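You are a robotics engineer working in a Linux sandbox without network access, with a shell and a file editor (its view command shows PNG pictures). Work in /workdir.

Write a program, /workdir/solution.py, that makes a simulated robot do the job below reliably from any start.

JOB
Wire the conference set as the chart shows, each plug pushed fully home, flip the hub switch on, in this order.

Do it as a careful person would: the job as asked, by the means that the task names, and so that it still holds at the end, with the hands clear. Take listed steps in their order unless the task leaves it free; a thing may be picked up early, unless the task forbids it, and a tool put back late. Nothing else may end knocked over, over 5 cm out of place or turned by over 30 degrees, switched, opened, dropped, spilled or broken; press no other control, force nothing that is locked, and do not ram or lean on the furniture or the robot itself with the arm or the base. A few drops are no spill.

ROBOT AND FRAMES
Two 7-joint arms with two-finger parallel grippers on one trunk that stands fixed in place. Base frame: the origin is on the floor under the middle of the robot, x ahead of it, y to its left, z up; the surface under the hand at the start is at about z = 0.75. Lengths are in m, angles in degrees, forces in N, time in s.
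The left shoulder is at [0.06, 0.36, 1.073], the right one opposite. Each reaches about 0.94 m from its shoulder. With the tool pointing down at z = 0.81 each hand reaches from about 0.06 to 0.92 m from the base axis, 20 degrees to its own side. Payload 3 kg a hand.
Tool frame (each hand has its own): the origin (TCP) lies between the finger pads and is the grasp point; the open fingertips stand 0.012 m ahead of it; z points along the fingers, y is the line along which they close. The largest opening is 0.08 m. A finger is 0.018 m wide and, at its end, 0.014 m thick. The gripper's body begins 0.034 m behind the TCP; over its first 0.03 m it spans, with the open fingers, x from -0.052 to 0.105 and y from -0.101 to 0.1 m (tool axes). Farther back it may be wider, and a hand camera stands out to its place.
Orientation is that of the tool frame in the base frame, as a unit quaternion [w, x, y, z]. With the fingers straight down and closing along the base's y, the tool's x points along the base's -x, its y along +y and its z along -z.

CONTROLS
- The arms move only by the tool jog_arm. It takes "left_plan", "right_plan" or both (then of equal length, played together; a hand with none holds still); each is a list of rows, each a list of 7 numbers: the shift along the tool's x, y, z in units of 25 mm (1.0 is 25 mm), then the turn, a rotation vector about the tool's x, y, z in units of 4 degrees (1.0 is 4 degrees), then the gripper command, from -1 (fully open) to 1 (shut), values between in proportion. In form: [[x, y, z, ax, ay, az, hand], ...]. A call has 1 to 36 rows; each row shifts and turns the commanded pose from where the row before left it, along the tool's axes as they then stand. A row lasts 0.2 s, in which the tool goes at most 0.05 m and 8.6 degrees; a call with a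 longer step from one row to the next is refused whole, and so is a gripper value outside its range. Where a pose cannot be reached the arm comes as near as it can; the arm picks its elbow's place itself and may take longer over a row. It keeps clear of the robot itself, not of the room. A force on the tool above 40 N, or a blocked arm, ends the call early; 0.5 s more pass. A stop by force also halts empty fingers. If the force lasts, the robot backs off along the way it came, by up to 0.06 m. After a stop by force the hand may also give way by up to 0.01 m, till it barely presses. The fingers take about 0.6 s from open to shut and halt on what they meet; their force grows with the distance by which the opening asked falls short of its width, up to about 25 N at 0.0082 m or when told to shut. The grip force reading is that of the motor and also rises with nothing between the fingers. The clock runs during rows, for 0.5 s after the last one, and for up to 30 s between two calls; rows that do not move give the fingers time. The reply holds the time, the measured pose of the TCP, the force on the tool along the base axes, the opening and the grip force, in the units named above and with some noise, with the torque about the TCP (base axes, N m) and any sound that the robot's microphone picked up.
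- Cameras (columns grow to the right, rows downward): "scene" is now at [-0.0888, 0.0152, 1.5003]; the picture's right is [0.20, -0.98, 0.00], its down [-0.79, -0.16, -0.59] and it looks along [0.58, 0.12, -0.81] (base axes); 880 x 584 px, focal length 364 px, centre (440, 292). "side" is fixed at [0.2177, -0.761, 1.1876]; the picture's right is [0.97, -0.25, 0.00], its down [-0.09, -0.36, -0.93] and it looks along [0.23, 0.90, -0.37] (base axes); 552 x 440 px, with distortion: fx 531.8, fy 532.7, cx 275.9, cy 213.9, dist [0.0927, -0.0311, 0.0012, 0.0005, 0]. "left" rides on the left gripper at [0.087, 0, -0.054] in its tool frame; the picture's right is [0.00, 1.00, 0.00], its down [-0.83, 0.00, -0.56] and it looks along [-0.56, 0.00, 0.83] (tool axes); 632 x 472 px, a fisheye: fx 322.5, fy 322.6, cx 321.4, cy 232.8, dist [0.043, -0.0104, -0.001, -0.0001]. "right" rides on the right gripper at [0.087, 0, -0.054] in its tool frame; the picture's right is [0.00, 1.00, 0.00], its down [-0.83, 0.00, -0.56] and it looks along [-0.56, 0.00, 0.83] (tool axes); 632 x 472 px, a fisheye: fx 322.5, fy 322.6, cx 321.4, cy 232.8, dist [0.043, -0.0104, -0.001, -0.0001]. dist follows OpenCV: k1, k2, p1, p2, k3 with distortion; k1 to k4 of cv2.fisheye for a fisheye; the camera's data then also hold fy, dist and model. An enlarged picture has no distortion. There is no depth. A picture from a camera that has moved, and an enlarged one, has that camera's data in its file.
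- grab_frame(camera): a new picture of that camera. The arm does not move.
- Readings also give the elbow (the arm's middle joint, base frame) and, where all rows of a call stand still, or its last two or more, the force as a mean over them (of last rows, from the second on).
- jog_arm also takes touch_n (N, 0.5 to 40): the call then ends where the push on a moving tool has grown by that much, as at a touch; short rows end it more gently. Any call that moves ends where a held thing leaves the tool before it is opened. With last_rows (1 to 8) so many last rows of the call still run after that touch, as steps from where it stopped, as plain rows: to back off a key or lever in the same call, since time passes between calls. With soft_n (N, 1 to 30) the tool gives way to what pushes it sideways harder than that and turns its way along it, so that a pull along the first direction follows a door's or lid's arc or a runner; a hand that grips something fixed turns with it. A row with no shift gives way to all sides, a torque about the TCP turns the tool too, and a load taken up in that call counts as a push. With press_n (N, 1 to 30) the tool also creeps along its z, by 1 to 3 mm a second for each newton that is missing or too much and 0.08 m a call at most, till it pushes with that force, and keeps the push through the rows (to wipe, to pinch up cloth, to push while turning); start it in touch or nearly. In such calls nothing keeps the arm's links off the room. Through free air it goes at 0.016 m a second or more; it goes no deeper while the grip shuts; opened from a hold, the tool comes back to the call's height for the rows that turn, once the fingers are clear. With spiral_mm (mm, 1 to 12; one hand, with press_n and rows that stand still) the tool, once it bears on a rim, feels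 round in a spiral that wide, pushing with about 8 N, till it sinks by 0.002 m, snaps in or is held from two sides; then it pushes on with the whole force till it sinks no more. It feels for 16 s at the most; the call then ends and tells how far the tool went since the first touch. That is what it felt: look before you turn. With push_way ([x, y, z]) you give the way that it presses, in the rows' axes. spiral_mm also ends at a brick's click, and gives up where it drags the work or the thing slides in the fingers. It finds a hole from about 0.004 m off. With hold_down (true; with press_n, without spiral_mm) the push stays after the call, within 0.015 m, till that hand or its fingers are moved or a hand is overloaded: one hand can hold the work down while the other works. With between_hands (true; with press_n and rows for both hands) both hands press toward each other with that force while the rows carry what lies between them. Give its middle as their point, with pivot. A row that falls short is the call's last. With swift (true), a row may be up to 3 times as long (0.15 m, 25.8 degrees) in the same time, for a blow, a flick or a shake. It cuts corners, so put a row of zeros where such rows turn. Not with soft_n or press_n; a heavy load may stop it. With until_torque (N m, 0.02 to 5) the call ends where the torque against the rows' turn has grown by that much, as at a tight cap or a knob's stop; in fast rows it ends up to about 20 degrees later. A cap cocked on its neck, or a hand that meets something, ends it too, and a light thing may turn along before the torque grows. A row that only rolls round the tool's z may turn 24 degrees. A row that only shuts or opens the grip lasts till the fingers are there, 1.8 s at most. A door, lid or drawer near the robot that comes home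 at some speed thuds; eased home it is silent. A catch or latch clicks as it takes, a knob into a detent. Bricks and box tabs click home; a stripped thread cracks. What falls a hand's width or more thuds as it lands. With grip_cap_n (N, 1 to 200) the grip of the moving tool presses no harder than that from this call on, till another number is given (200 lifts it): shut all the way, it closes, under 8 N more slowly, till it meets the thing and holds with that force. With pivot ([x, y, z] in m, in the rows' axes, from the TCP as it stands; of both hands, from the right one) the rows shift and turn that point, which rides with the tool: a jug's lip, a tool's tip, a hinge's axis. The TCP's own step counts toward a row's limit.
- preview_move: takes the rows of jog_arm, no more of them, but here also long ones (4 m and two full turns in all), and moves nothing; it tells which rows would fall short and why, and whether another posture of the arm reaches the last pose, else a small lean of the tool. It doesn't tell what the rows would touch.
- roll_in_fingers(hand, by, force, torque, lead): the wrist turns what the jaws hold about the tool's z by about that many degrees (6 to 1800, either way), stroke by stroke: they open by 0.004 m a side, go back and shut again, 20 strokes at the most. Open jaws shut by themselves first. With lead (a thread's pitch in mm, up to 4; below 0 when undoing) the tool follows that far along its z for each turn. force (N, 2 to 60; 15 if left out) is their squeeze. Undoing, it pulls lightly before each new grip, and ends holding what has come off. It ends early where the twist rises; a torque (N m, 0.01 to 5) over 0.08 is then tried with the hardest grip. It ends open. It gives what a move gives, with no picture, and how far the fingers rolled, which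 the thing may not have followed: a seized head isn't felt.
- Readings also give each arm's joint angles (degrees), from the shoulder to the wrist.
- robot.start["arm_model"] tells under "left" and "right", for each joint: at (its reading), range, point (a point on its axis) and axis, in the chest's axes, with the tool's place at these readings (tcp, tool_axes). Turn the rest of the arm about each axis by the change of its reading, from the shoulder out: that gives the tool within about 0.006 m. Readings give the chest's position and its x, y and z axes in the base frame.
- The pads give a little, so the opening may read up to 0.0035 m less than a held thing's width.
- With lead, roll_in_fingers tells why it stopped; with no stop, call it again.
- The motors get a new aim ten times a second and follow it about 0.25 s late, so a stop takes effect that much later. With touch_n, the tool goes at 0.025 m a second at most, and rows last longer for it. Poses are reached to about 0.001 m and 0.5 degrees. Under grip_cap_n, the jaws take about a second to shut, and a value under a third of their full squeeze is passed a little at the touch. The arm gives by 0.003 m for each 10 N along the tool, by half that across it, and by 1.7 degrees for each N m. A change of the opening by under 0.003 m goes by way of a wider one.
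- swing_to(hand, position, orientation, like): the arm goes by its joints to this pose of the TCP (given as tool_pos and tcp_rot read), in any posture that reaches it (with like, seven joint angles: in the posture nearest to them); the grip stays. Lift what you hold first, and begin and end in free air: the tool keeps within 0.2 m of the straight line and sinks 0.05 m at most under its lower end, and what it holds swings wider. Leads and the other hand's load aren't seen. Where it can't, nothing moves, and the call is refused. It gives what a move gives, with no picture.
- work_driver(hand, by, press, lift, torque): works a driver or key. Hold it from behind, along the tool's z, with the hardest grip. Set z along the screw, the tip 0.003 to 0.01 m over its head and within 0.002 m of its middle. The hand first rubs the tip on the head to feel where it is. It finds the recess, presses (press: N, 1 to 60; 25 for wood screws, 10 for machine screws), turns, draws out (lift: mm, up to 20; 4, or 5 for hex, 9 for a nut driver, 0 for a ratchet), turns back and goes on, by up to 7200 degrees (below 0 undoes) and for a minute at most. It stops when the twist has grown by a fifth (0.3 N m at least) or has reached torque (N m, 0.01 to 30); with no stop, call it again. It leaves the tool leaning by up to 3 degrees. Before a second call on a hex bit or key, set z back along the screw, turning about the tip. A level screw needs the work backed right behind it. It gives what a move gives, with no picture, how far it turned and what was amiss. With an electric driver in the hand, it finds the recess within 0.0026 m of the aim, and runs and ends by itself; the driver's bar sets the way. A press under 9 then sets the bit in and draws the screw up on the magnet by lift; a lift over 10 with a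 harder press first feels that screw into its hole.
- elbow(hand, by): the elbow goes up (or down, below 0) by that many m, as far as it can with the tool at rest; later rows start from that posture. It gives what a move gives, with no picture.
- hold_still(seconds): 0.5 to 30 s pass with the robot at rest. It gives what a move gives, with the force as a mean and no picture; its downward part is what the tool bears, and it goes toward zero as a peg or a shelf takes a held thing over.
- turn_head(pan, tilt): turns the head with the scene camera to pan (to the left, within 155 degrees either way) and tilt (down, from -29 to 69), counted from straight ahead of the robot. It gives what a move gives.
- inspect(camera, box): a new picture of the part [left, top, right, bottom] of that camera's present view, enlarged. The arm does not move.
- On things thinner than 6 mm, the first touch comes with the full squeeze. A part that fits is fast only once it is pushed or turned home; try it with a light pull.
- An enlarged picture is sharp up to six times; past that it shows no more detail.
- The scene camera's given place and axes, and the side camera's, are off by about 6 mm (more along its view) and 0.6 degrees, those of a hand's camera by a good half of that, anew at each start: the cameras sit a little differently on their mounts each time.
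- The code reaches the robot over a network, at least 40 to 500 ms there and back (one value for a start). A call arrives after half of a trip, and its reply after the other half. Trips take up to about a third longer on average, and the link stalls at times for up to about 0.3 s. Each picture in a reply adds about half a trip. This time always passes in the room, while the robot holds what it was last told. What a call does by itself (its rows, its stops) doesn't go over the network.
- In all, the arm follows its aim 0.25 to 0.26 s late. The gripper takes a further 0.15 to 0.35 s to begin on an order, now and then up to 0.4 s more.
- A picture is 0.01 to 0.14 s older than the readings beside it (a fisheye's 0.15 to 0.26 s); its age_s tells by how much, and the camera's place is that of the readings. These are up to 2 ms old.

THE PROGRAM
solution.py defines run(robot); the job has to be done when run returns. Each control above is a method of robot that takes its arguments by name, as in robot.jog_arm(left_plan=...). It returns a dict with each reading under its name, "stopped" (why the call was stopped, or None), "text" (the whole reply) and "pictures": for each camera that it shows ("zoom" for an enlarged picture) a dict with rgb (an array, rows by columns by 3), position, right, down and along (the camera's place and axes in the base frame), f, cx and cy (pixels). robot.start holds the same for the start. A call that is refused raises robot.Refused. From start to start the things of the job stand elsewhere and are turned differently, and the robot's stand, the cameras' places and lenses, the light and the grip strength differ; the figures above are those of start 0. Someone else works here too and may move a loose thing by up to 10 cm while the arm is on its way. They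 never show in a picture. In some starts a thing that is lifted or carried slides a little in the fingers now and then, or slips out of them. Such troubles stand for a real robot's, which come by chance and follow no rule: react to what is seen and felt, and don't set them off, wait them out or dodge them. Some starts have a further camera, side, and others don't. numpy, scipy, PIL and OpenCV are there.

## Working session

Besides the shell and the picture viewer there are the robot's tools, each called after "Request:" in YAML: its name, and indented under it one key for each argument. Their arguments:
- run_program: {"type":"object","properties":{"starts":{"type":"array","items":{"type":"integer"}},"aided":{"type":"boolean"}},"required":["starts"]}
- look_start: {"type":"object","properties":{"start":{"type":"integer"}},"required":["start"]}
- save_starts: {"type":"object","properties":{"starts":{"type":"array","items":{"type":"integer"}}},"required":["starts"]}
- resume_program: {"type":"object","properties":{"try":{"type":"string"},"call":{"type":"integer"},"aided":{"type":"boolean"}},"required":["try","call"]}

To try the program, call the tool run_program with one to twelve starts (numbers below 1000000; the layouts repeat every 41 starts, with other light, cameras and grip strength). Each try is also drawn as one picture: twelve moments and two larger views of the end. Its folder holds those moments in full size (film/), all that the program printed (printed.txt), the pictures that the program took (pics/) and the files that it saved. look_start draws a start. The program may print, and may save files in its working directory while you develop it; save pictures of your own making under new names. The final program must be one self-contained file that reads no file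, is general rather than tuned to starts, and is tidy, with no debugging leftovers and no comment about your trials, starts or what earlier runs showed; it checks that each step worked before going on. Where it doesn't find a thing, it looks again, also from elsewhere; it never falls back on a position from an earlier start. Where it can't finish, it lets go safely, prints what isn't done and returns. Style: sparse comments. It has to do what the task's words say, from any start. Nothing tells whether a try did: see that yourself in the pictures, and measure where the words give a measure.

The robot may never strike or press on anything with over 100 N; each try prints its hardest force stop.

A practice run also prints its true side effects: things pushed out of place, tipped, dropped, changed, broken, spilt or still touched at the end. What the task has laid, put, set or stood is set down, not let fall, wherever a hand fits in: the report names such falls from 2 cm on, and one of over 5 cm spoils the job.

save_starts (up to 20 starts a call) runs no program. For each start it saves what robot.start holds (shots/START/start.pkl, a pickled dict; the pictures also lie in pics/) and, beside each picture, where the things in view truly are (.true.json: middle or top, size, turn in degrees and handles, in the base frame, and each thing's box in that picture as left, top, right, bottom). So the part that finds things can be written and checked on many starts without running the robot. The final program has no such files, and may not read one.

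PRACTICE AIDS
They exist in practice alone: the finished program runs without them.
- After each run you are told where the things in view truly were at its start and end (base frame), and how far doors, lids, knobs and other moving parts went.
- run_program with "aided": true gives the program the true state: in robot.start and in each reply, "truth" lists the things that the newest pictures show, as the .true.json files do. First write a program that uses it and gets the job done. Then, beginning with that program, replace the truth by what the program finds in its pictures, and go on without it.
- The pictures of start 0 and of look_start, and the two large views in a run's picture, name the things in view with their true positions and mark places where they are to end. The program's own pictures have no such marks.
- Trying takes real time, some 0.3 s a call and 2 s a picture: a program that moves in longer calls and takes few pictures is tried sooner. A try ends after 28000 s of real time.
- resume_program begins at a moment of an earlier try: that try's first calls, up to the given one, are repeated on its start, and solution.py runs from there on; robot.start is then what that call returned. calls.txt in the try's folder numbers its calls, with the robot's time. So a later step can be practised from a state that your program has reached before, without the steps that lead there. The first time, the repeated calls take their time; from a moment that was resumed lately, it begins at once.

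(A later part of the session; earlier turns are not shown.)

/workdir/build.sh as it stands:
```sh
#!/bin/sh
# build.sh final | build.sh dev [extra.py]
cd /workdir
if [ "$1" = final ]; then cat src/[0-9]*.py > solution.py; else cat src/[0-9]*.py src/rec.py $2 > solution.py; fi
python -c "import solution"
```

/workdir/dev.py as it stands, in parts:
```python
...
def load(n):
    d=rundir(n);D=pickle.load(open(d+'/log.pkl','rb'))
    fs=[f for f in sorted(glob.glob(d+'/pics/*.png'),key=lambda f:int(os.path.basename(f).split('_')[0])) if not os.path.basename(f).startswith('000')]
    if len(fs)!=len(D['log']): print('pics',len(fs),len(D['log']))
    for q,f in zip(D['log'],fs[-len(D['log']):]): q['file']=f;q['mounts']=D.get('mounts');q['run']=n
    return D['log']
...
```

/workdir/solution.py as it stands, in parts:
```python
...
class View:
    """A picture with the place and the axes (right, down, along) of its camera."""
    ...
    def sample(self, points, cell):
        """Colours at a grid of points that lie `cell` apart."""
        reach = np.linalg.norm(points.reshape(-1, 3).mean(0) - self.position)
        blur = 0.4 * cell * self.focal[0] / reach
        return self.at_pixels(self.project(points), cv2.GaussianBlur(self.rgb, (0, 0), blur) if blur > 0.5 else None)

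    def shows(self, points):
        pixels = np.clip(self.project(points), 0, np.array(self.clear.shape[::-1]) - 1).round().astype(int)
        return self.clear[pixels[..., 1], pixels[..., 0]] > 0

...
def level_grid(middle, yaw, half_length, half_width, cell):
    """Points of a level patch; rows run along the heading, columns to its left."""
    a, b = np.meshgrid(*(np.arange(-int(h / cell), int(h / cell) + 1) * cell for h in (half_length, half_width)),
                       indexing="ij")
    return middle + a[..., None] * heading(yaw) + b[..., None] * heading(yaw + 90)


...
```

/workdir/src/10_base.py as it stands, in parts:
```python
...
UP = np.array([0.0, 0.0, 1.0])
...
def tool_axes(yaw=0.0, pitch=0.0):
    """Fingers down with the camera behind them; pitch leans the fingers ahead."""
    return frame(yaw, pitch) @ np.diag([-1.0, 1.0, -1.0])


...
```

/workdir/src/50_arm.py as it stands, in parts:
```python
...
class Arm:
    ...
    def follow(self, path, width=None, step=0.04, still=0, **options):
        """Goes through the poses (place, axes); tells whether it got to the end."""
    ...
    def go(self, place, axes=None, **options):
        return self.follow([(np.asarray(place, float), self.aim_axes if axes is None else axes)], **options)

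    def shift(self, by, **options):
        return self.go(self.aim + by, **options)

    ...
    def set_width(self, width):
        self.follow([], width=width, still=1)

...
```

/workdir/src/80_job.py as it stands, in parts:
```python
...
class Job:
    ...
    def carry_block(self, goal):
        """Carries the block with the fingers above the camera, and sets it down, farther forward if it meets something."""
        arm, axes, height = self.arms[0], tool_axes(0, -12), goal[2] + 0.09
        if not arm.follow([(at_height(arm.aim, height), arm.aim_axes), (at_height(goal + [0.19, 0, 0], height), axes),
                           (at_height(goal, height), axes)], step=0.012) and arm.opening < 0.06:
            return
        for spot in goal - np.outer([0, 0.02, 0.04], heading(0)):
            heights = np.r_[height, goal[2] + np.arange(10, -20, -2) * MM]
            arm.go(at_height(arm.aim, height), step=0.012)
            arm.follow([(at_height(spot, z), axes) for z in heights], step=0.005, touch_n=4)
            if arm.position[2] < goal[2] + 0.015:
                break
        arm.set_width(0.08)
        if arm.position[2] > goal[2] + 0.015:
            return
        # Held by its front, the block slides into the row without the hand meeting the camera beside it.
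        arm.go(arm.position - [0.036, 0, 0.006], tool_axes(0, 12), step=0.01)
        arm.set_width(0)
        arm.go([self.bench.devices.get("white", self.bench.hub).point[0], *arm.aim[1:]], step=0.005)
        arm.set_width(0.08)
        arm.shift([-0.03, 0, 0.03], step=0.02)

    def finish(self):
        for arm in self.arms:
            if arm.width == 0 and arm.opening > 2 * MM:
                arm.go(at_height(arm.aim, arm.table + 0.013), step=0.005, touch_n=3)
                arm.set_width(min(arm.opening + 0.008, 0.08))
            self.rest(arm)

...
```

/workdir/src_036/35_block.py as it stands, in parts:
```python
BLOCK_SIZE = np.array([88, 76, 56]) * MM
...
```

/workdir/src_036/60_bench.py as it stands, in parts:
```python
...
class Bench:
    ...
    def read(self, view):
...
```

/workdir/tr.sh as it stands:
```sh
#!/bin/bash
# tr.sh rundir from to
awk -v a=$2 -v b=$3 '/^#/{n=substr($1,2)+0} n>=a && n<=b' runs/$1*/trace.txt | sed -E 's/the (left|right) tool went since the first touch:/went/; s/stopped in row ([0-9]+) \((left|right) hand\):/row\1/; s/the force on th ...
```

```bash
cd /workdir && cat src/70_plan.py src/72_tow.py
```

```text
REACH = 0.78
CRAMPED = 0.335
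SNAGGED = 6
CARRY_HEIGHT = TABLE + 0.075
SAFE_HEIGHT = TABLE + 0.23
# The hand leans back from tall devices, and then holds a plug farther behind its front.
HOLDS = {0: 18 * MM, 8: 22 * MM, 14: 24 * MM, 20: 26 * MM, 25: 30 * MM}
NOSE_HOLD = 8 * MM

# place and axes are the tool's, hold is its place from the plug's front; without a socket the plug is only moved.
Grip = namedtuple("Grip", "arm colour socket place axes pitch width hold style posture", defaults=[None])
# Paths that draw a lead out by its cable till it hangs free, and that lay it down again.
Tow = namedtuple("Tow", "arm cable draw lay posture", defaults=[None])


def hand_points(width):
    """Points on the fingers, the gripper's body with its box and its camera, and the wrist, in the tool frame."""
    inner = width / 2 / MM
    turn = np.arange(8) * np.pi / 4
    return MM * np.vstack([
        box_corners((-9, 9), (-inner - 14, inner + 14), (10, -6)),
        box_corners((-11, 11), (-inner - 26, inner + 26), [-21]),
        *(box_corners((-30 + abs(y) / 13, 0, 30 - abs(y) / 13), [y], (-34, -60, -100)) for y in np.linspace(-104, 104, 15)),
        box_corners([-52], (-21, 0, 21), (-48, -69, -90)),
        box_corners((70, 105), (-25, 0, 25), (-42, -70)),
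        [(48 * np.cos(t), 48 * np.sin(t), z) for t in turn for z in (-125, -170)]])


def gap_to(bench, points, place, near=0.27, plugs=True):
    """How far these points keep from the wall and from the things near a place."""
    gaps = [bench.wall - points[:, 1].max()]
    for origin, box_axes, box in bench.solids(plugs):
        if np.linalg.norm(origin[:2] - place[:2]) < near:
            beyond = np.abs((points - origin) @ box_axes - box.mean(1)) - np.ptp(box, axis=1) / 2
            gaps.append(beyond.max(1).min())
    return min(gaps)


def clearance(bench, place, axes, width, **options):
    return gap_to(bench, place + hand_points(width) @ axes.T, place, **options)


def dangles(bench, plug):
    """A plug that hangs from a socket by its pin seems to lie inside the device."""
    return gap_to(bench, plug.point + [HALF_BODY * heading(plug.yaw)], plug.point, plugs=False) < 0


def stretch(arm, point, yaw, pitch):
    """How far out the wrist is for this pose; infinite where the last joint can't turn so far."""
    out = point - 0.2 * tool_axes(yaw, pitch)[:, 2] - [0.06, 0.36 * arm.sign, 0]
    twist = arm.sign * (yaw - bearing(out))
    return np.hypot(out[0], out[1]) if -190 < twist < 105 and abs(yaw) < 150 else np.inf


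def backed_off(bench, place, axes):
    """The place, drawn away from the wall and the devices till the hand has room."""
    place = np.minimum(place, [np.inf, bench.wall - 0.115, np.inf])
    for _ in range(12):
        place[0] -= 5 * MM * (clearance(bench, place, axes, 0.02) < 0.01)
    return place


def lift_path(bench, grip):
    """Up, and round till the plug faces ahead."""
    raised, ahead = at_height(grip.place, CARRY_HEIGHT), tool_axes(0, grip.pitch)
    return [(grip.place + 5 * MM * UP, grip.axes), (raised, grip.axes),
            (backed_off(bench, np.minimum(raised, [0.49, 1, 1]), ahead), ahead)]


def sight_path(bench, grip, socket, side):
    """To where the hand camera sees a socket past the held plug."""
    axes = tool_axes(0, grip.pitch)
    place = backed_off(bench, at_height(socket.point + [-0.064, 0.045 * side, 0], TABLE + (122 + grip.pitch / 2) * MM), axes)
    return [(place - [0.025, 0, 0.022 + grip.pitch / 2 * MM], axes), (place, axes)]


def near_side(bench, grip, socket):
    """The side of a socket toward the held lead, from where its cable doesn't cross the view."""
    lead = np.vstack([bench.lines[grip.colour], grip.place])
    return 1 if socket.point[1] < min(lead[:, 1].mean(), bench.wall - 0.16) else -1


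def entry_path(grip, socket):
    """To where the held plug's pin stands just before a socket."""
    way, axes = heading(socket.yaw), tool_axes(socket.yaw, grip.pitch)
    start = socket.point + frame(socket.yaw) @ grip.hold - (KINDS[grip.colour].pin + 5) * MM * way
    return [(start - 0.014 * way + 0.025 * UP, axes), (start, axes)]


def skewed(grip, nose_up, left):
    """The grip as it is if the plug was tilted about its heel, or off to the side, when it was taken."""
    heel = np.array([-25, 0, -3]) * MM
    return grip._replace(pitch=grip.pitch - nose_up, hold=heel + frame(0, -nose_up) @ (grip.hold - heel) - [0, left * MM, 0])


def rocking_path(place, axes, mouth, yaw, lean):
    """Round in a cone about a socket, while following its device as that turns square against the rail."""
    back, path = mouth + BASE[0][1] * MM * heading(yaw), []
    for share in np.linspace(0, 1, 19)[1:]:
        angle, size = 3 * np.pi * share, lean * min(1, 6 * share, 6 - 6 * share)
        square, rock = frame(-yaw * min(1, 1.5 * share)), frame(size * np.cos(angle), -size * np.sin(angle))
        path.append((back + square @ (mouth - back + rock @ (place - mouth)), square @ rock @ axes))
    return path


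def exit_path(place, axes):
    """From a seated plug up and back, away from the devices."""
    back = heading(bearing(axes[:, 0]))
    return [(place + up * UP + far * back, axes) for up, far in ((0.03, 0.008), (0.06, 0.03), (SAFE_HEIGHT - place[2], 0.045))]


def from_above(path):
    """A path with the way down to it and the way up from it."""
    first, last = ((at_height(place, SAFE_HEIGHT), axes) for place, axes in (path[0], path[-1]))
    return [first, *path, last]


def route(bench, grip):
    """The poses that a grip commits the arm to."""
    path = [(grip.place, grip.axes)] + lift_path(bench, grip)
    if grip.socket:
        path += sight_path(bench, grip, grip.socket, near_side(bench, grip, grip.socket)) + entry_path(grip, grip.socket)
        path += exit_path(path[-1][0] + 0.015 * heading(grip.socket.yaw), path[-1][1])
    return from_above(path)


def seated_strands(bench, colour):
    """Points on the seated plugs, and on the half of this lead that rises to one."""
    line = bench.lines[colour]
    line = line[len(line) // 2:] if len(bench.open_ends(colour)) == 1 else line[:0]
    line = bench.view.slide_to(line, TABLE + np.interp(bench.rear - line[:, :1], [0.05, 0.15], [30, 6]) * MM)
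    sockets = [bench.socket(*port) for port in bench.plugged]
    return np.vstack([line] + [socket.point - np.outer(np.arange(0, 55, 2) * MM, heading(socket.yaw)) for socket in sockets])


def find_strands(bench, view, colour, plug, drift):
    """Points near a plug where both views allow a strand that the fingers must not catch."""
    grid = level_grid(plug.point, 0, 0.09, 0.09, MM)
    shares = lead_shares(view, grid, MM)
    axes, kind = frame(plug.yaw), KINDS[colour]
    local = level_grid(np.array([-0.01, 0, 0]), 0, 0.04, 0.04, 2 * MM).reshape(-1, 3)

    def seen(other, height):
        points = at_height(plug.point, TABLE + height * MM) + local @ axes.T
        share = on_grid(shares[other], grid, view.slide_to(points, plug.point[2]))
        return (share > 0.5) & (bench.cable_at(other, points - drift) > 0.5), points

    own = np.abs(local[:, 1]) < (kind.width / 2 + 8) * MM
    top = (np.abs(local[:, 1]) < (kind.width / 2 - 1) * MM) & (np.abs(local[:, 0]) < HALF_BODY)
    strands = [seated_strands(bench, colour)]
    for other in KINDS:
        if other == colour:
            here, points = seen(other, 3)
            strands.append(points[here & ~own])
            continue
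        highest = 32 if len(bench.open_ends(other)) < 2 else 14 if (seen(other, kind.height)[0] & top).sum() > 3 else 2
        for height in range(2, highest + 1, 6):
            here, points = seen(other, height)
            room = bench.hub.point[0] - points[:, 0]
            strands.append(points[here & (height <= np.interp(room, [0.1, 0.2], [32, 14]))
                                  & (height >= np.interp(room, [0.05, 0.11], [20, 0]) * (highest > 14))])
    return np.vstack(strands)


def find_bodies(bench, plug, drift):
    """Points in the other loose plugs near a plug."""
    body = box_corners(*(np.arange(-half, half + 1, 2) * MM for half in (18, 6, 4)))
    return np.vstack([NO_POINTS] + [other.point + drift + body @ frame(other.yaw).T for plugs in bench.loose.values()
                                    for other in plugs if 0.012 < np.linalg.norm(other.point + drift - plug.point) < 0.13])


def rests_on_strand(plug, strands):
    along, aside, up = ((strands - plug.point) @ frame(plug.yaw)).T / MM
    aside = aside[(np.abs(along) < 24) & (np.abs(aside) < 20) & (up < 16)]
    return min((aside > 5).sum(), (aside < -5).sum()) > 3


def snagging(grip, strands, bodies):
    """Cost of the strands and plugs that the fingers would straddle or come down on."""
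    def within(points, margin):
        along, aside = np.abs((points[points[:, 2] > grip.place[2] - 13.5 * MM] - grip.place) @ grip.axes[:, :2]).T / MM
        return (ramp(along, 13, 9) * ramp(aside - grip.width / 2 / MM, margin + 3, margin)).sum()

    return (12 * np.tanh(within(strands, 0) / 4) + (3 + grip.pitch / 5) * np.tanh(within(strands, 13.5) / 60)
            + within(bodies, 13.5) / 3)


def seating_cost(bench, arm, colour, end, pitch):
    """How badly the hand, leaning so, fits in once the plug is home and has pushed the device back to the rail."""
    socket, pushed = bench.socket(colour, end), copy(bench)
    socket, pushed.devices = socket._replace(point=np.r_[bench.rear, socket.point[1:]]), dict(bench.devices)
    pushed.set_socket(colour, end, socket)
    seat = socket.point - HOLDS[pitch] * heading(socket.yaw) + 9 * MM * UP
    out = stretch(arm, seat, socket.yaw, pitch)
    own, others = (clearance(pushed, seat, tool_axes(socket.yaw, pitch), 0.01, near=near) for near in (0.05, 0.27))
    if out > REACH or own < MM:
        return np.inf
    return 2 * out + 3 * ramp(others, 6 * MM, 0) + 3 * ramp(others, 0, -20 * MM)


def grip_poses(bench, arm, colour, plug, end):
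    """Cost and grip for each way of setting the fingers on a plug that the room allows."""
    kind = KINDS[colour]
    uses = [(8, None, pitch, HOLDS[pitch]) for pitch in (0, 8, 20)] + [(9, None, pitch, NOSE_HOLD) for pitch in (0, 14)]
    uses += [(seating_cost(bench, arm, colour, end, pitch), bench.socket(colour, end), pitch, behind)
             for pitch, behind in HOLDS.items() if end]
    turns = [(0, 10)] + [(turn, 7) for turn in (0, -10, 10, -20, 20)]
    for (cost, goal, pitch, behind), (turn, spare), roll in product(uses, turns, (0, -8, 8)):
        # Rolled fingers don't square a flat plug, so it would jam.
        if cost == np.inf or pitch + plug.tilt > max(HOLDS) or roll and goal and len(kind.hole) == 2:
            continue
        yaw, slant, cant = wrap(plug.yaw + turn), np.radians(abs(turn)), np.sin(np.radians(abs(roll)))
        width = (kind.width + spare + 18 * np.sin(slant)) / np.cos(slant) * MM
        upright = frame(yaw, plug.tilt, roll)
        axes = upright @ tool_axes(0, pitch)
        middle = (at_height(plug.point, arm.table + kind.height / 2 * MM) + raised_by(plug.tilt)
                  + (HALF_BODY - behind) * frame(plug.yaw, plug.tilt)[:, 0])
        above = (arm.table + tip_depth(pitch + plug.tilt) + (width / 2 + 0.01) * cant - middle[2]) / upright[2, 2]
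        place = middle + above * upright[:, 2]
        out = stretch(arm, place, yaw, pitch + plug.tilt)
        if out < REACH and (gap := clearance(bench, place, axes, width)) > 0:
            hold = np.array([-behind, 0, above - kind.width / 2 * MM * cant])
            yield (cost + pitch / 15 + abs(turn) / 8 + abs(roll) / 4 - spare / 4 + 4 * ramp(gap, 8 * MM, -2 * MM) + out,
                   Grip(arm, colour, goal, place, axes, pitch, width, hold, (goal is None, pitch, turn)))


def tip_depth(pitch):
    """How far the fingertips stand below the tool's origin."""
    return (12.3 * np.cos(np.radians(pitch)) + 8 * abs(np.sin(np.radians(pitch)))) * MM


def best_grip(bench, arms, colour, plug, end, tried, strands=NO_POINTS, bodies=NO_POINTS):
    """The cheapest grip that catches no other strand; None if there is none."""
    options = [(cost + snag + 2.5 * tried[grip.style] + 2 * tried[grip.socket is None], grip)
               for arm in arms for cost, grip in grip_poses(bench, arm, colour, plug, end)
               if (snag := snagging(grip, strands, bodies)) < SNAGGED]
    postures, best, least = {}, None, np.inf
    for cost, grip in sorted(options, key=lambda option: option[0]):
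        if cost > least:
            break
        if (grip.arm, grip.style) not in postures:
            postures[grip.arm, grip.style] = grip.arm.linkage.easiest_posture(route(bench, grip), bench.wall)
        strain, posture = postures[grip.arm, grip.style]
        if cost + strain < least:
            best, least = grip._replace(posture=posture), cost + strain
    return best


def nearer_arm(bench, arms, socket):
    return arms[int(socket.point[1] < bench.middle + 0.12)]


def boot_grip(bench, arms, colour, end):
    """The most upright grip behind a seated plug that leaves the hand room to push it."""
    socket, width = bench.socket(colour, end), (KINDS[colour].width + 7) * MM
    arm = nearer_arm(bench, arms, socket)
    for pitch in (0, 8, 14, 20, 25):
        hold = np.array([-42 - pitch / 6, 0, 3]) * MM
        place = at_height(socket.point, arm.table + SOCKET_HEIGHT) + frame(socket.yaw) @ hold
        axes = tool_axes(socket.yaw, pitch)
        if clearance(bench, place + [8 * MM, 0, 0], axes, width, plugs=False) > 2 * MM or pitch == 25:
            strain, posture = arm.linkage.easiest_posture(from_above([(place, axes)]), bench.wall)
            if strain < np.inf:
                return Grip(arm, colour, socket, place, axes, pitch, width, hold, None, posture)
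    return None


def block_goal(bench):
    """Where the power block is set down: beside the last device, and far enough forward to leave the hand room."""
    edge = max((origin + box_corners(*box) @ axes.T)[:, 1].max() for origin, axes, box in bench.solids())
    left = max(edge + BLOCK_SIZE[1] / 2 + 0.015, bench.middle + 0.385)
    return backed_off(bench, np.array([0.55, left, TABLE + BLOCK_SIZE[2]]), tool_axes(0, -12))


def pairings(bench, colour):
    """The open ends with their plugs, best first, so that the lead neither crosses itself nor covers its other plug."""
    ends, plugs = bench.open_ends(colour), bench.loose[colour]
    if len(ends) == 1 or len(plugs) == 1:
        return [(end, plugs[0]) for end in ends]
    ends.sort(key=lambda end: bench.socket(colour, end).point[1])
    plugs = sorted(plugs, key=lambda plug: plug.point[1])
    spans = [side * (bench.socket(colour, end).point[1] - other.point[1])
             for side, end, other in zip((-1, 1), ends, plugs[::-1])]
    first = np.argmin(spans) if min(spans) > 0.06 else np.argmax(spans)
    return [(ends[i], plugs[i]) for i in (first, 1 - first) if i == first or spans[i] > 0.02]


def crowding(bench, colours, points):
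    """From 0 where fingers have room around these points to 1 where one of these leads lies on them."""
    taken = np.any([bench.cables[colour] for colour in colours], axis=0)
    if not taken.any():
        return np.zeros(points.shape[:-1])
    return on_grid(ramp(ndimage.distance_transform_edt(~taken) * BENCH_CELL, 0.04, 0), bench.grid, points)


def free_spot(bench, grip, wanted):
    """A place near the wanted one where a held plug can lie with room for the fingers."""
    spots = box_corners(np.arange(0.39, 0.481, 0.01), wanted[1] + np.arange(-0.08, 0.081, 0.01), [TABLE])
    bodies = spots[:, None] + np.outer([-0.01, 0, 0.01], heading(0))
    costs = 0.3 * crowding(bench, KINDS.keys() - {grip.colour}, bodies).mean(1)
    costs += np.linalg.norm((spots - wanted)[:, :2], axis=1)
    costs += [stretch(grip.arm, spot, 0, grip.pitch) > REACH or spot[1] > bench.wall - 0.12 for spot in spots]
    return spots[costs.argmin()]


CABLE_OPENING = 14 * MM
# Where a lowered plug comes to lie, from the place where it first touches the table.
LANDING = box_corners((-0.055, -0.04, -0.025), (-0.01, 0.01), [0])


def fit_cable(view, colour, guess):
    """Refines the place and heading of a stretch of cable."""
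    grid = level_grid(guess.point, 0, 0.045, 0.045, MM)
    share = lead_shares(view, grid, MM)[colour]
    found = []
    for yaw in guess.yaw + np.arange(-24, 25, 3):
        strip = level_grid(guess.point, yaw, 0.012, 0.02, MM)
        scores = ndimage.correlate1d(on_grid(share, grid, strip).mean(0), np.r_[-1, -1, 0, 0, 0, 2, 2, 2, 0, 0, 0, -1, -1] / 6)
        found.append(Sighting(strip[len(strip) // 2, scores.argmax()], yaw, scores.max()))
    return max(found, key=lambda cable: cable.score)


def cable_grips(bench, colour, tried):
    """Cost, place with its heading toward the plug that would hang lowest, and that plug's drop, for each free stretch."""
    line, whole = bench.lines[colour], len(bench.open_ends(colour)) == 2
    others = [points for other, points in bench.lines.items() if other != colour]
    for i in range(12, len(line) - 12, 2):
        near, far, yaw = i * TRACE_STEP, (len(line) - i) * TRACE_STEP, bearing(line[i - 2] - line[i + 2])
        along, aside, _ = np.abs((np.vstack(others + [line[:i - 10], line[i + 10:]]) - line[i]) @ frame(yaw)).T
        gap = np.maximum(along - 9 * MM, aside - CABLE_OPENING / 2 - 14 * MM).min()
        if gap > 0 and on_grid(bench.shares[colour], bench.grid, line[i - 1:i + 2]).min() > 0.2 and (whole or near < 0.2):
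            cost = 12 * (abs(near - far) if whole else near) + 4 * ramp(gap, 9 * MM, 0)
            cost += 3 * sum(np.linalg.norm((place - line[i])[:2]) < 0.025 for place in tried)
            hang = (max(near, far) if whole else near) + max(LEAD_LENGTH - near - far, 0) / 2
            yield cost, Sighting(line[i], yaw + 180 * (whole and far > near), 1.0), hang


def lay_path(table, spot, way, long, short):
    """Down and back from over a spot with both hanging strands taut, so that they lie straight and drop off the fingers."""
    spot, back = at_height(spot, table + 0.018), -heading(way)
    arc = [spot + (long - short + (short - 0.02) * np.sin(angle)) * back + short * np.cos(angle) * UP
           for angle in np.linspace(0, np.arccos(0.042 / short), 6)]
    return [spot + (long + 0.035) * UP, spot + (long + 0.005) * UP] + arc


def tether(bench, colour, point, hang):
    """The point, drawn toward a lead's seated plug till the cable from there to the hand is slack."""
    for end in set(ENDS) - set(bench.open_ends(colour)):
        out = point - bench.socket(colour, end).point + [0.04, 0, 0]
        radius = np.sqrt(max((LEAD_LENGTH - 0.06 - hang) ** 2 - out[2] ** 2, 0.1 ** 2))
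        point = point - at_height(out, 0) * max(1 - radius / np.hypot(*out[:2]), 0)
    return point


def lay_spots(bench, colour, landing, ways):
    """For each heading, costs and places for laying a lead down with room where its plugs may land (from the place)."""
    wanted = np.mean([(bench.socket(colour, end) or bench.hub).point[1] for end in bench.open_ends(colour)])
    options = box_corners(np.arange(0.37, 0.511, 0.02), bench.middle + np.arange(-0.4, 0.391, 0.015), ways)
    spots, turns = options * [1, 1, 0] + TABLE * UP, options[:, 2]
    points = spots[:, None] + landing @ Rotation.from_rotvec(np.outer(-turns, UP), degrees=True).as_matrix()
    crowd, ahead = crowding(bench, KINDS.keys() - {colour}, points), points[..., 0]
    costs = 4 * (crowd.mean(1) + crowd.max(1)) + 3 * np.abs(points[..., 1].mean(1) - wanted) + np.abs(turns) / 45
    costs += 5 * ramp(ahead.min(1), 0.44, 0.3) ** 2 + 3 * ramp(ahead.max(1) + np.abs(turns) * MM, 0.51, 0.56)
    costs += 10 * ramp(np.abs(points[..., 1] - bench.middle).max(1), 0.38, 0.42)
    order = [i for i in costs.argsort() if ahead[i].min() > 0.3]
    return {way: [(costs[i], spots[i]) for i in order if turns[i] == way][:60] for way in ways}


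def has_room(bench, arm, place, yaw):
    return CRAMPED < stretch(arm, place, yaw, 0) < REACH and clearance(bench, place, tool_axes(yaw), CABLE_OPENING) > 4 * MM


def draw_path(bench, arm, colour, place, axes, hang, above):
    """Up and away from the plugs, so that they slide out from under other leads; a lead that slips falls on the table."""
    line = bench.lines[colour]
    hanging = line if len(bench.open_ends(colour)) == 2 else line[:int(hang / TRACE_STEP)]
    away = 0.2 * hang * heading(bearing(place - hanging.mean(0)))
    path = [(place, axes)]
    for share, nearest in ((0.3, FRONT_EDGE + 0.04), (0.9, FRONT_EDGE + 0.08)):
        point = place + away + share * np.array([0, np.clip(above[1] - place[1], -hang / 3, hang / 3), hang])
        point[0] = np.clip(point[0], nearest, 0.47)
        while stretch(arm, point, 0, 0) < CRAMPED:
            point[0] += 0.01
        path.append((backed_off(bench, tether(bench, colour, point, hang), axes), axes))
    return path


def tows(bench, arm, colour, cable, hang, yaw):
    """Cost and tow for each heading in which a hand that takes the cable so can lay the lead down."""
    place = at_height(cable.point, arm.table + tip_depth(0))
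    if not has_room(bench, arm, place, yaw):
        return
    facing, ahead, short, landing = cable.yaw, 0.03, hang, LANDING
    if len(bench.open_ends(colour)) == 2:
        side = np.copysign(1, (place - bench.lines[colour].mean(0)) @ heading(cable.yaw + 90))
        facing, ahead, short = cable.yaw - 90 * side, 0, np.clip(LEAD_LENGTH - hang, 0.06, hang)
        lag = hang - short
        landing = np.vstack([LANDING + [-back, left * side, 0]
                             for back, left in ((0, 0.033 - 0.14 * lag), (lag, -0.03 - 0.1 * lag), (lag, -0.042 - 0.45 * lag))])
    ways = [way for way in range(-90, 91, 15) if abs(yaw + wrap(way - facing)) < 150]
    for way, spots in lay_spots(bench, colour, landing, ways).items():
        turned = yaw + wrap(way - facing)
        for cost, spot in spots:
            above, *lay = lay_path(arm.table, spot - ahead * heading(way), way, hang, short)
            if (bench.on_table(lay[-1] + [0.025, 0, 0]) and np.allclose(tether(bench, colour, above, hang), above)
                    and all(has_room(bench, arm, point, turned) for point in (lay[-1], lay[1], above))):
                draw = draw_path(bench, arm, colour, place, tool_axes(yaw), hang, above) + [(above, tool_axes(turned))]
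                yield cost + abs(turned - yaw) / 90, Tow(arm, cable, draw, [(point, tool_axes(turned)) for point in lay])
                break


def best_tow(bench, arms, colour, tried):
    best, least = None, np.inf
    for grip_cost, cable, hang in sorted(cable_grips(bench, colour, tried), key=lambda option: option[0]):
        options = [(grip_cost + cost, tow) for arm, turn in product(arms, (0, 180)) if grip_cost < least - 1.5
                   for cost, tow in tows(bench, arm, colour, cable, hang, wrap(cable.yaw + turn))]
        for cost, tow in sorted(options, key=lambda option: option[0]):
            if cost < least - 0.5:
                strain, posture = tow.arm.linkage.easiest_posture(from_above(tow.draw + tow.lay), bench.wall)
                if cost + strain < least:
                    best, least = tow._replace(posture=posture), cost + strain
    return best


def hoist_paths(bench, grip):
    """Paths that lift a lead clear of the others by a held plug, and that lower it into a loop on top of them."""
    arm, axes = grip.arm, tool_axes(0, grip.pitch)
    goal, top = (grip.socket or bench.hub).point[1], LEAD_LENGTH + 0.03
    spots = lay_spots(bench, grip.colour, np.vstack([LANDING + [0, left, 0] for left in (-0.02, 0.02)]), [0])[0]
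    spot = at_height(min(spots, key=lambda option: option[0] + 5 * (abs(option[1][1] - goal) < 0.06))[1], arm.table)
    side = np.copysign(1, goal - spot[1])
    draw = [np.array([0.44, arm.aim[1], arm.table + top / 2]), spot + [0.05, 0, top]]
    lay = spot + [(0.05, 0, top - 0.04), (-0.08, 0, top - 0.19), (-0.08, 0.09 * side, top - 0.3), (0, 0.11 * side, 0.08)]
    return [[(backed_off(bench, np.maximum(point, [0.39, -1, 0]), axes), axes) for point in path] for path in (draw, lay)]
```

```bash
cd /workdir && ls v | head -30; ls shots | tr '\n' ' '; python - <<'E'
import json,glob
d=json.load(open(sorted(glob.glob('/workdir/shots/0/pics/*scene*.true.json'))[0]))
for t in (d if isinstance(d,list) else d.get('things',d)):
    print(str(t)[:170])
E
```

```text
R.pkl
a.png
b.png
tilt.pkl
0 1 10 11 12 13 14 15 16 17 18 19 2 3 4 5 6 7 8 9 {'name': 'black lead', 'centre': [0.341, 0.447, 0.752], 'corners': [[0.256, 0.464, 0.752], [0.42, 0.356, 0.756], [0.457, 0.418, 0.756], [0.291, 0.52, 0.752]], 'top_z': 0.
{'name': 'black plug', 'centre': [0.475, 0.407, 0.756], 'size': [0.012, 0.012, 0.046], 'yaw': -121.0, 'tilt': 90, 'foot_top_z': [0.75, 0.762], 'box': [332, 259, 346, 270]
{'name': 'black plug', 'centre': [0.438, 0.345, 0.756], 'size': [0.012, 0.012, 0.046], 'yaw': -121.0, 'tilt': 90, 'foot_top_z': [0.75, 0.762], 'box': [349, 273, 364, 285]
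{'name': 'white lead', 'centre': [0.318, 0.041, 0.752], 'corners': [[0.229, 0.053, 0.751], [0.248, -0.01, 0.752], [0.437, 0.023, 0.755], [0.42, 0.113, 0.755]], 'top_z': 0
{'name': 'white plug', 'centre': [0.44, 0.12, 0.755], 'size': [0.017, 0.01, 0.046], 'yaw': -71.0, 'tilt': 90, 'foot_top_z': [0.75, 0.76], 'box': [439, 284, 447, 299]}
{'name': 'white plug', 'centre': [0.458, 0.026, 0.755], 'size': [0.017, 0.01, 0.046], 'yaw': -82.0, 'tilt': 90, 'foot_top_z': [0.75, 0.76], 'box': [478, 284, 485, 300]}
{'name': 'red lead', 'centre': [0.39, 0.137, 0.753], 'corners': [[0.303, 0.128, 0.753], [0.494, 0.074, 0.756], [0.506, 0.143, 0.756], [0.316, 0.189, 0.752]], 'top_z': 0.7
{'name': 'red plug', 'centre': [0.529, 0.139, 0.756], 'size': [0.012, 0.012, 0.051], 'yaw': -99.0, 'tilt': 90, 'foot_top_z': [0.75, 0.762], 'box': [438, 257, 446, 272]}
{'name': 'red plug', 'centre': [0.517, 0.068, 0.756], 'size': [0.012, 0.012, 0.051], 'yaw': -103.0, 'tilt': 90, 'foot_top_z': [0.75, 0.762], 'box': [463, 264, 472, 278]}
{'name': 'blue lead', 'centre': [0.372, 0.284, 0.752], 'corners': [[0.293, 0.318, 0.752], [0.297, 0.248, 0.752], [0.486, 0.248, 0.756], [0.486, 0.32, 0.756]], 'top_z': 0.
{'name': 'blue plug', 'centre': [0.509, 0.321, 0.756], 'size': [0.012, 0.012, 0.051], 'yaw': -90.0, 'tilt': 90, 'foot_top_z': [0.75, 0.762], 'box': [370, 253, 377, 267]}
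{'name': 'blue plug', 'centre': [0.509, 0.248, 0.756], 'size': [0.012, 0.012, 0.051], 'yaw': -90.0, 'tilt': 90, 'foot_top_z': [0.75, 0.762], 'box': [397, 256, 403, 272]}
{'name': 'green lead', 'centre': [0.328, -0.248, 0.752], 'corners': [[0.239, -0.25, 0.752], [0.268, -0.31, 0.752], [0.447, -0.231, 0.756], [0.415, -0.166, 0.756]], 'top_z
{'name': 'green plug', 'centre': [0.436, -0.156, 0.756], 'size': [0.016, 0.013, 0.05], 'yaw': -64.0, 'tilt': 90, 'foot_top_z': [0.75, 0.763], 'box': [548, 301, 561, 319]}
{'name': 'green plug', 'centre': [0.467, -0.221, 0.756], 'size': [0.016, 0.013, 0.05], 'yaw': -64.0, 'tilt': 90, 'foot_top_z': [0.75, 0.763], 'box': [575, 295, 588, 312]}
{'name': 'hub switch', 'centre': [0.614, 0.053, 0.814], 'handles': [[0.614, 0.053, 0.815]], 'moves': 'slides', 'axis': [-0.04, -1.0, 0.0], 'now': 0.0, 'shut_open': [0.0, 
```

```bash
cd /workdir && ./build.sh final && cat > t25.py <<'E'
import pickle,json,glob,numpy as np,cv2
from solution import *
tiles=[]
for s in range(20):
    st=pickle.load(open(f'shots/{s}/start.pkl','rb'))
    d=json.load(open(sorted(glob.glob(f'shots/{s}/pics/*scene*.true.json'))[0]))
    d=d if isinstance(d,list) else d['things']
    if s==0: print([t['name'] for t in d][15:])
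    sw=[t for t in d if t['name']=='hub switch']
    y=(sw[0]['centre'][1] if sw else 0)+0.054
    best=None
    for c in ('left','right','scene'):
        v=View(st['pictures'][c])
        g=level_grid(np.array([0.80,y+0.03,0.751]),0,0.12,0.2,0.00125)
        im=v.sample(g,0.0005)[::-1,::-1]
        sc=cv2.Laplacian(cv2.GaussianBlur(im.mean(2),(0,0),1),cv2.CV_32F).std()*v.shows(g).mean()
        if best is None or sc>best[0]: best=(sc,im)
    tiles.append(np.clip(best[1]*200/np.percentile(best[1],95),0,255).astype(np.uint8))
m=np.vstack([np.hstack(tiles[i:i+4]) for i in range(0,20,4)])
cv2.imwrite('v/a.png',m[...,::-1])
E
python t25.py
```

```text
['hub switch']
```

View /workdir/v/a.png

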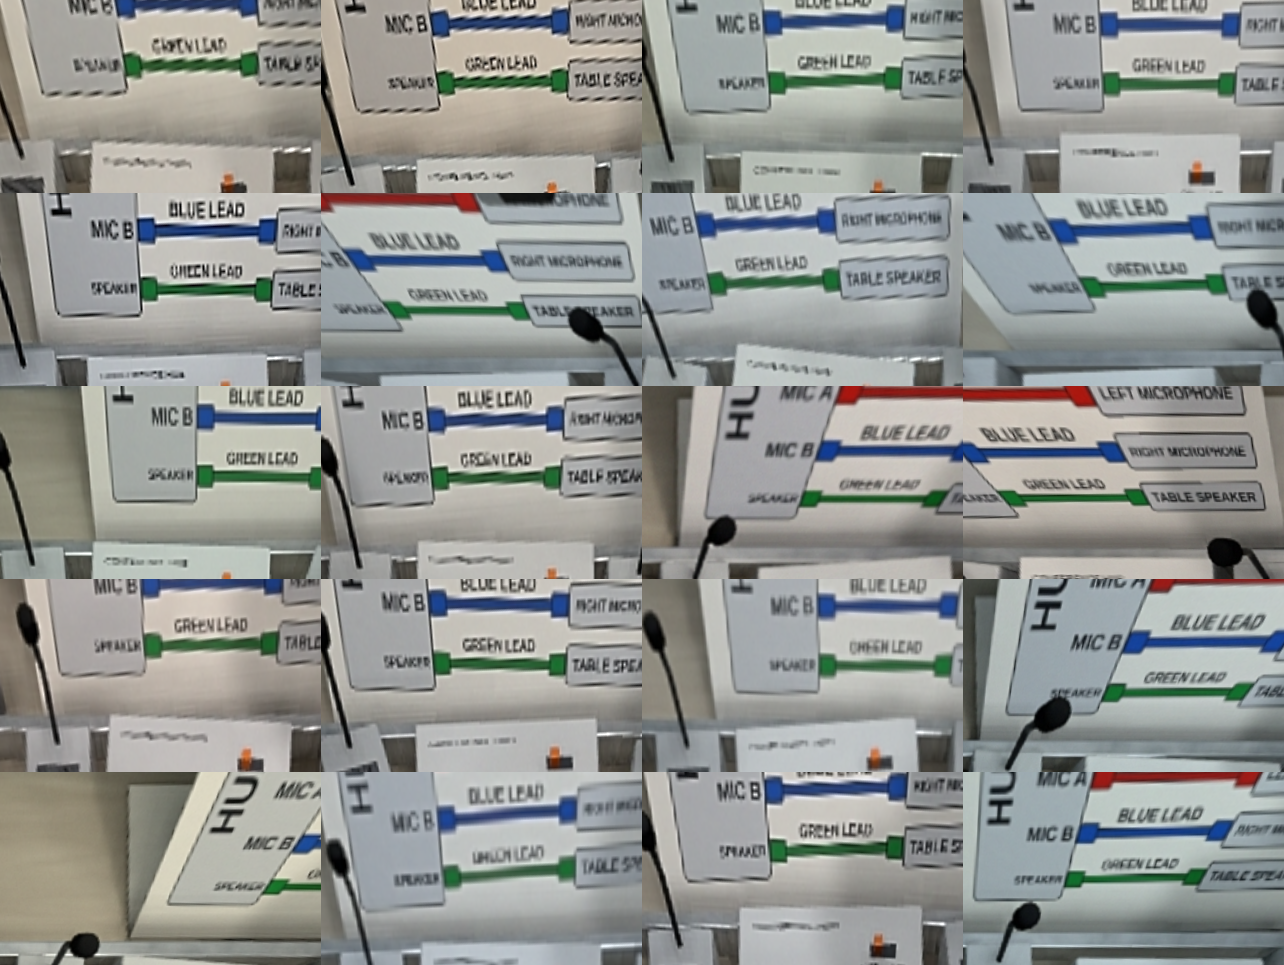

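```bash
cd /workdir && cp -r src src_040 && cat ed.py && python - <<'E'
p='src/80_job.py'
s=open(p).read()
a=s.index("        # Held by its front, the block slides")
b=s.index("    def finish(self):")
s=s[:a]+'''        # Pushed at its front, the block slides into the row without the hand meeting the camera beside it.
        before = arm.position - [BLOCK_SIZE[0] / 2 + 0.025, 0, 0]
        arm.follow([(before, axes), (before - 0.016 * UP, tool_axes(0, 12))], step=0.015)
        arm.set_width(0.036)
        arm.go([self.bench.devices.get("white", self.bench.hub).point[0] - 0.011, *arm.aim[1:]], step=0.005, touch_n=15)
        arm.shift([-0.02, 0, 0.04], step=0.02)

'''+s[b:]
open(p,'w').write(s)
E
./build.sh dev; ./tr.sh 040_start170 0 400 | grep -n -i "refused\|FAIL\|pull_out\|best_tow" | cut -c1-220; cat runs/040_start170*/printed.txt runs/040_start133*/printed.txt runs/040_start137*/printed.txt runs/040_start136*/printed.txt
```

```text
def sub(f,a,b,c=1):
    s=open(f).read();assert a in s,(f,a);open(f,'w').write(s.replace(a,b,c))
def between(f,a,b,new):
    s=open(f).read();i=s.index(a);j=s.index(b,i) if b else len(s);open(f,'w').write(s[:i]+new+s[j:])
50: > best_tow blue Tow(r [(296, 249, 762, 118), (292, 229, 850, 118), (332, 198, 1026, 118), (510, 198, 1096, 120), (277, 63, 810, 120)])
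58:#53 95.0 r pull_out [295.6 249.5 762.2] F [0.0, -0.5, -0.5] w 0.0026 
59:#54 102.8 r pull_out [311.3 214.7 929.9] F [0.1, -0.8, -0.1] w 0.0026 
60:#55 110.6 r pull_out [ 406.1 197.5 1051.7] F [0.4, -1.0, -0.5] w 0.0026 
61:#56 115.8 r pull_out [ 511.6 198.2 1092.4] F [-1.5, 0.2, -0.5] w 0.0026 
62:#57 123.5 r pull_out [285.6 67.6 829.9] F [0.3, -0.4, 0.6] w 0.0026 
63:#58 124.5 r pull_out [278.5 64.5 807.5] F [-0.5, -0.5, -0.6] w 0.0026 
64:#59 126.1 r pull_out [278.5 64.5 807.6] F [-0.4, -0.1, 0.5] w 0.0693 
66: > pull_out blue True
89: > best_tow blue Tow(r [(258, 116, 762, 52), (292, 109, 848, 52), (332, 95, 1021, 52), (510, 93, 1090, 60), (281, 225, 810, 60)])
97:#84 173.4 r pull_out [258.4 116.3 762.3] F [-0.5, 0.9, -0.3] w 0.0025 
98:#85 181.2 r pull_out [311.5 102.7 930.5] F [-0.8, -0.8, 0.2] w 0.0025 
99:#86 189.0 r pull_out [ 411. 93.8 1050.9] F [0.1, 1.8, -0.7] w 0.0025 
100:#87 194.0 r pull_out [ 510.9 92. 1090.3] F [-0.8, -0.2, -0.2] w 0.0025 
101:#88 201.8 r pull_out [285.4 224.2 819.8] F [0.0, 0.5, -0.5] w 0.0025 
102:#89 202.5 r pull_out [283.1 225.9 811. ] F [-0.1, -0.4, -1.0] w 0.0025 
103:#90 204.3 r pull_out [282.7 226. 811. ] F [0.3, 0.4, -0.1] w 0.0698 
105: > pull_out blue True
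150: > best_tow black Tow(r [(264, 371, 762, 13), (292, 385, 852, 13), (332, 325, 1032, 13), (490, 212, 1103, 60), (251, 351, 810, 60)])
152: > refused swing_to it found no way there; nothing moved
154: > refused swing_to it found no way there; nothing moved
156: > refused swing_to it found no way there; nothing moved
163: > pull_out black False
168: > best_tow black Tow(r [(293, 367, 762, -4), (292, 395, 861, -4), (332, 329, 1059, -4), (510, 198, 1133, 60), (245, 350, 810, 60)])
176:#146 320.8 r pull_out [293.7 365.6 762.5] F [0.4, 0.5, 0.3] w 0.0028 
177:#147 328.6 r pull_out [305.2 372.5 929.6] F [0.6, -0.3, 0.1] w 0.0028 
178:#148 336.4 r pull_out [ 360.6 305. 1071.5] F [0.8, 0.6, -1.2] w 0.0028 
179:#149 344.2 r pull_out [ 496.6 203.5 1129.2] F [-0.2, 0.8, -0.1] w 0.0028 
180:#150 345.4 r pull_out [ 507.9 195.9 1133.9] F [0.0, -0.6, -0.8] w 0.0028 
181:#151 353.7 r pull_out [262.6 337.6 866.1] F [0.7, -0.7, 0.5] w 0.0028 
182:#152 355.6 r pull_out [244.2 347.7 810.3] F [0.3, 0.7, -0.3] w 0.0028 
183:#153 357.2 r pull_out [244. 347.8 810.5] F [0.1, 0.2, -0.4] w 0.0705 
185: > pull_out black True
233: > best_tow white Tow(r [(316, 13, 762, 66), (292, 62, 840, 66), (332, 114, 996, 66), (510, 137, 1063, 90), (273, 137, 810, 90)])
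240:#198 447.3 r pull_out [317.7 12.7 762.4] F [1.5, -0.1, 0.3] w 0.0028 
241:#199 455.1 r pull_out [311.9 88.1 918.5] F [0.1, -0.1, -0.3] w 0.0028 
242:#200 462.9 r pull_out [ 418.8 127. 1029.5] F [0.3, -0.1, 0.3] w 0.0028 
243:#201 467.5 r pull_out [ 509.9 138. 1063.8] F [0.1, -0.1, -0.3] w 0.0028 
244:#202 475.1 r pull_out [273.2 136.7 810.3] F [0.0, -0.4, -0.6] w 0.0028 
245:#203 476.5 r pull_out [273.3 137. 810.3] F [0.9, -0.4, 0.2] w 0.0701 
247: > pull_out white True
18:red Rin | 37:red in | 60:pull-blu tilt8 67:blu- tilt8 73:blu- 91:pull-blu 102:blu in | 117:blu in | REFUSED 126 swing_to it found no way there; nothing moved
REFUSED 127 swing_to it found no way there; nothing moved
REFUSED 128 swing_to it found no way there; nothing moved
134:pull-bla-FAIL 154:pull-bla 165:bla in | 183:bla in | 204:pull-whi 214:whi in | 230:whi in | 245:gre in | 261:gre in | bla51/-0.0 whi84/0.5 red88/0.1 bla44/0.0 whi85/0.2 red88/0.3 blu88/0.4 gre83/1.5 Rpress_home blu88/0.2 gre84/0.1 All ten plugs are home and the hub is switched on.
clock 671.5 calls 312
18:red in | 34:red in | 57:pull-blu 72:blu- 84:blu~relay lay_down 100:blu- 110:blu in | 125:blu in | 140:bla in | 155:bla Rin | 180:pull-whi 193:whi- 204:whi in | tilt-20 223:whi- tilt-18 236:whi- 251:pull-whi tilt-20 261:whi in | 283:pull-gre 295:gre in | 311:gre in | bla49/-0.1 whi85/0.9 red90/0.4 bla44/-0.3 whi86/0.3 red91/0.0 blu90/-0.1 gre85/-0.1 blu87/0.0 gre81/-0.0 All ten plugs are home and the hub is switched on.
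clock 790.3 calls 351
19:red in | 35:red in | 58:pull-blu 69:blu in | 84:blu in | 100:bla in | 115:bla in | 134:whi in | 150:whi~relay lay_down tilt18 162:whi- tilt18 168:whi- [STOP 176 set_fingers  limit at 40 ] 183:pull-whi tilt-6 193:whi in | 208:gre~relay lay_down 227:gre in | 242:gre in | bla45/0.0 whi86/0.1 red87/0.4 bla37/0.0 whi76/-0.0 red87/0.2 blu87/0.2 gre82/0.1 blu88/0.4 gre83/0.1 All ten plugs are home and the hub is switched on.
clock 557.3 calls 282
19:red in | 35:red in | [STOP 63 carry_block he force on the tool passed its limit at 40 N] fetch_block 75:bla in | 91:bla in | 102:pull-whi-FAIL 121:pull-whi 132:whi- 143:whi~relay lay_down 159:whi in | 174:whi~relay lay_down tilt-6 190:whi in | 205:gre in | 221:gre in | 244:pull-blu 255:blu in | 270:blu in | bla55/-0.1 whi83/0.4 red83/0.2 bla45/0.1 whi82/0.2 red90/0.3 blu90/0.3 gre85/-0.0 blu86/0.2 gre85/0.1 All ten plugs are home and the hub is switched on.
clock 657.8 calls 310
```

```bash
cd /workdir && ./tr.sh 040_start170 124 146; echo; ./tr.sh 040_start136 95 103
```

```text
#124 270.7 l rest [ 450.7 465.4 1219.9] F [-0.7, -0.5, -0.1] w 0.0192 [ -4 -28 -9 125 -4 83 -11] e365 
 > bench 125 plugged 4 empty 6 [2, 2, 0, 0, 2]
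 > best_tow black Tow(r [(264, 371, 762, 13), (292, 385, 852, 13), (332, 325, 1032, 13), (490, 212, 1103, 60), (251, 351, 810, 60)])
#126 277.6 l make_room [ 600.7 467.3 1369.6] F [0.1, -0.5, -0.3] w 0.0192 
 > refused swing_to it found no way there; nothing moved
#127 279.9 r hover [ 357.2 70.1 1099.5] F [-0.5, 1.3, -0.3] w 0.0193 [ 51 -6 4 121 0 65 48] e-316 [40 9 5 94 3 77 38]
 > refused swing_to it found no way there; nothing moved
#128 281.5 r hover [ 310. 220. 1039.4] F [0.2, -0.6, 0.1] w 0.0193 [ 66 16 0 102 0 62 57] e-208 [63 20 2 93 0 68 55]
 > refused swing_to it found no way there; nothing moved
#129 284.5 r hover [263.3 370.5 978.5] F [-0.1, 1.0, 0.0] w 0.0193 [ 51 52 40 64 -32 75 75] e-106 
#130 287.2 r hover [263.6 370.3 842.6] F [0.1, 0.1, 0.0] w 0.0141 [ 37 84 78 65 -79 82 88] e-110 
 > fit_cable black S([263.7 370.7] 174.6 1.00)
#132 289.3 r set_fingers [263.5 370.9 778.4] F [1.1, 0.4, 0.5] w 0.0141 
#133 293.7 r set_fingers [263.8 370.6 773.4] F [0.1, 0.4, -0.9] w 0.0141 
#134 294.7 r release [264.2 370.8 803.3] F [0.4, 0.4, 0.4] w 0.0141 
 > pull_out black False
#135 296.7 r rise [263.6 371.8 998.2] F [-0.3, 0.4, -1.1] w 0.0141 
#136 300.3 r rest [ 449.9 -232.5 1220.5] F [-0.9, -0.6, 0.4] w 0.0141 [ 6 -27 9 124 4 83 14] e-354 
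#137 302.8 l rest [ 449.8 467.3 1219.6] F [0.0, 0.4, 0.0] w 0.0192 [ -4 -28 -9 125 -4 83 -11] e367 
 > bench 138 plugged 4 empty 6 [2, 2, 0, 0, 2]
 > best_tow black Tow(r [(293, 367, 762, -4), (292, 395, 861, -4), (332, 329, 1059, -4), (510, 198, 1133, 60), (245, 350, 810, 60)])
#139 308.9 l make_room [ 600.1 468. 1370.4] F [-0.6, 0.8, -0.3] w 0.0192 
#140 311.7 r hover [293.2 366.8 979.8] F [0.5, -0.1, 0.0] w 0.0141 [72 46 0 63 0 71 77] e-89 [72 46 0 63 0 71 76]
#141 313.7 r hover [293.2 367.3 842.1] F [0.0, 0.0, 0.6] w 0.0141 [ 59 58 21 66 -20 60 85] e-80 
 > fit_cable black S([293.2 365.9] 172.7 1.00)
#143 315.6 r set_fingers [293.6 366.6 778.3] F [-0.9, -0.1, 0.5] w 0.0141 
#144 318.9 r set_fingers [293.7 366.7 762.1] F [-0.4, -0.4, 0.5] w 0.0141 touch
#145 319.6 r set_fingers [293.8 365.5 762.5] F [0.4, 0.7, 0.1] w 0.0141 
#146 320.8 r pull_out [293.7 365.6 762.5] F [0.4, 0.5, 0.3] w 0.0028 

#95 191.9 l push_in [570.8 94.8 789. ] F [3.2, 0.8, -1.7] w 0.0111 heard: snap touch
 > pin_is_in True
 > push_in Grip(l [510. 254.] yaw -2 p0 roll 0 style (False, 0, 0) hold [-18. 0. 7.3])
#96 193.0 l let_go [569.9 94.1 790.3] F [0.2, 0.1, 0.0] w 0.0186 
#97 195.5 l let_go [523.7 95. 979.4] F [0.1, 0.8, 0.0] w 0.0186 
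#98 198.1 l rest [ 450.8 368.8 1220.3] F [0.4, -0.1, 0.0] w 0.0186 [ 0 -30 -1 127 0 83 -1] e361 
 > bench 99 plugged 4 empty 8 [0, 2, 0, 2, 2]
 > best_tow white Tow(l [(316, 107, 762, -112), (302, 120, 843, -112), (332, 67, 1003, -112), (510, -80, 1071, -90), (266, -80, 810, -90)])
#100 203.3 l hover [317.1 106.3 979.8] F [0.5, 0.3, -1.1] w 0.0186 [ 44 -25 0 159 0 46 -67] e401 [ 45 -25 0 159 0 46 -67]
#101 205.3 l hover [316.4 107. 843.4] F [0.0, -0.4, -0.3] w 0.0137 [ 44 -1 1 163 0 18 -68] e308 
 > fit_cable white S([316.4 106.5] 62.1 0.29)
 > pull_out white False
#103 206.9 l rise [316. 106.6 978.2] F [0.2, -0.7, 0.5] w 0.0137 
```

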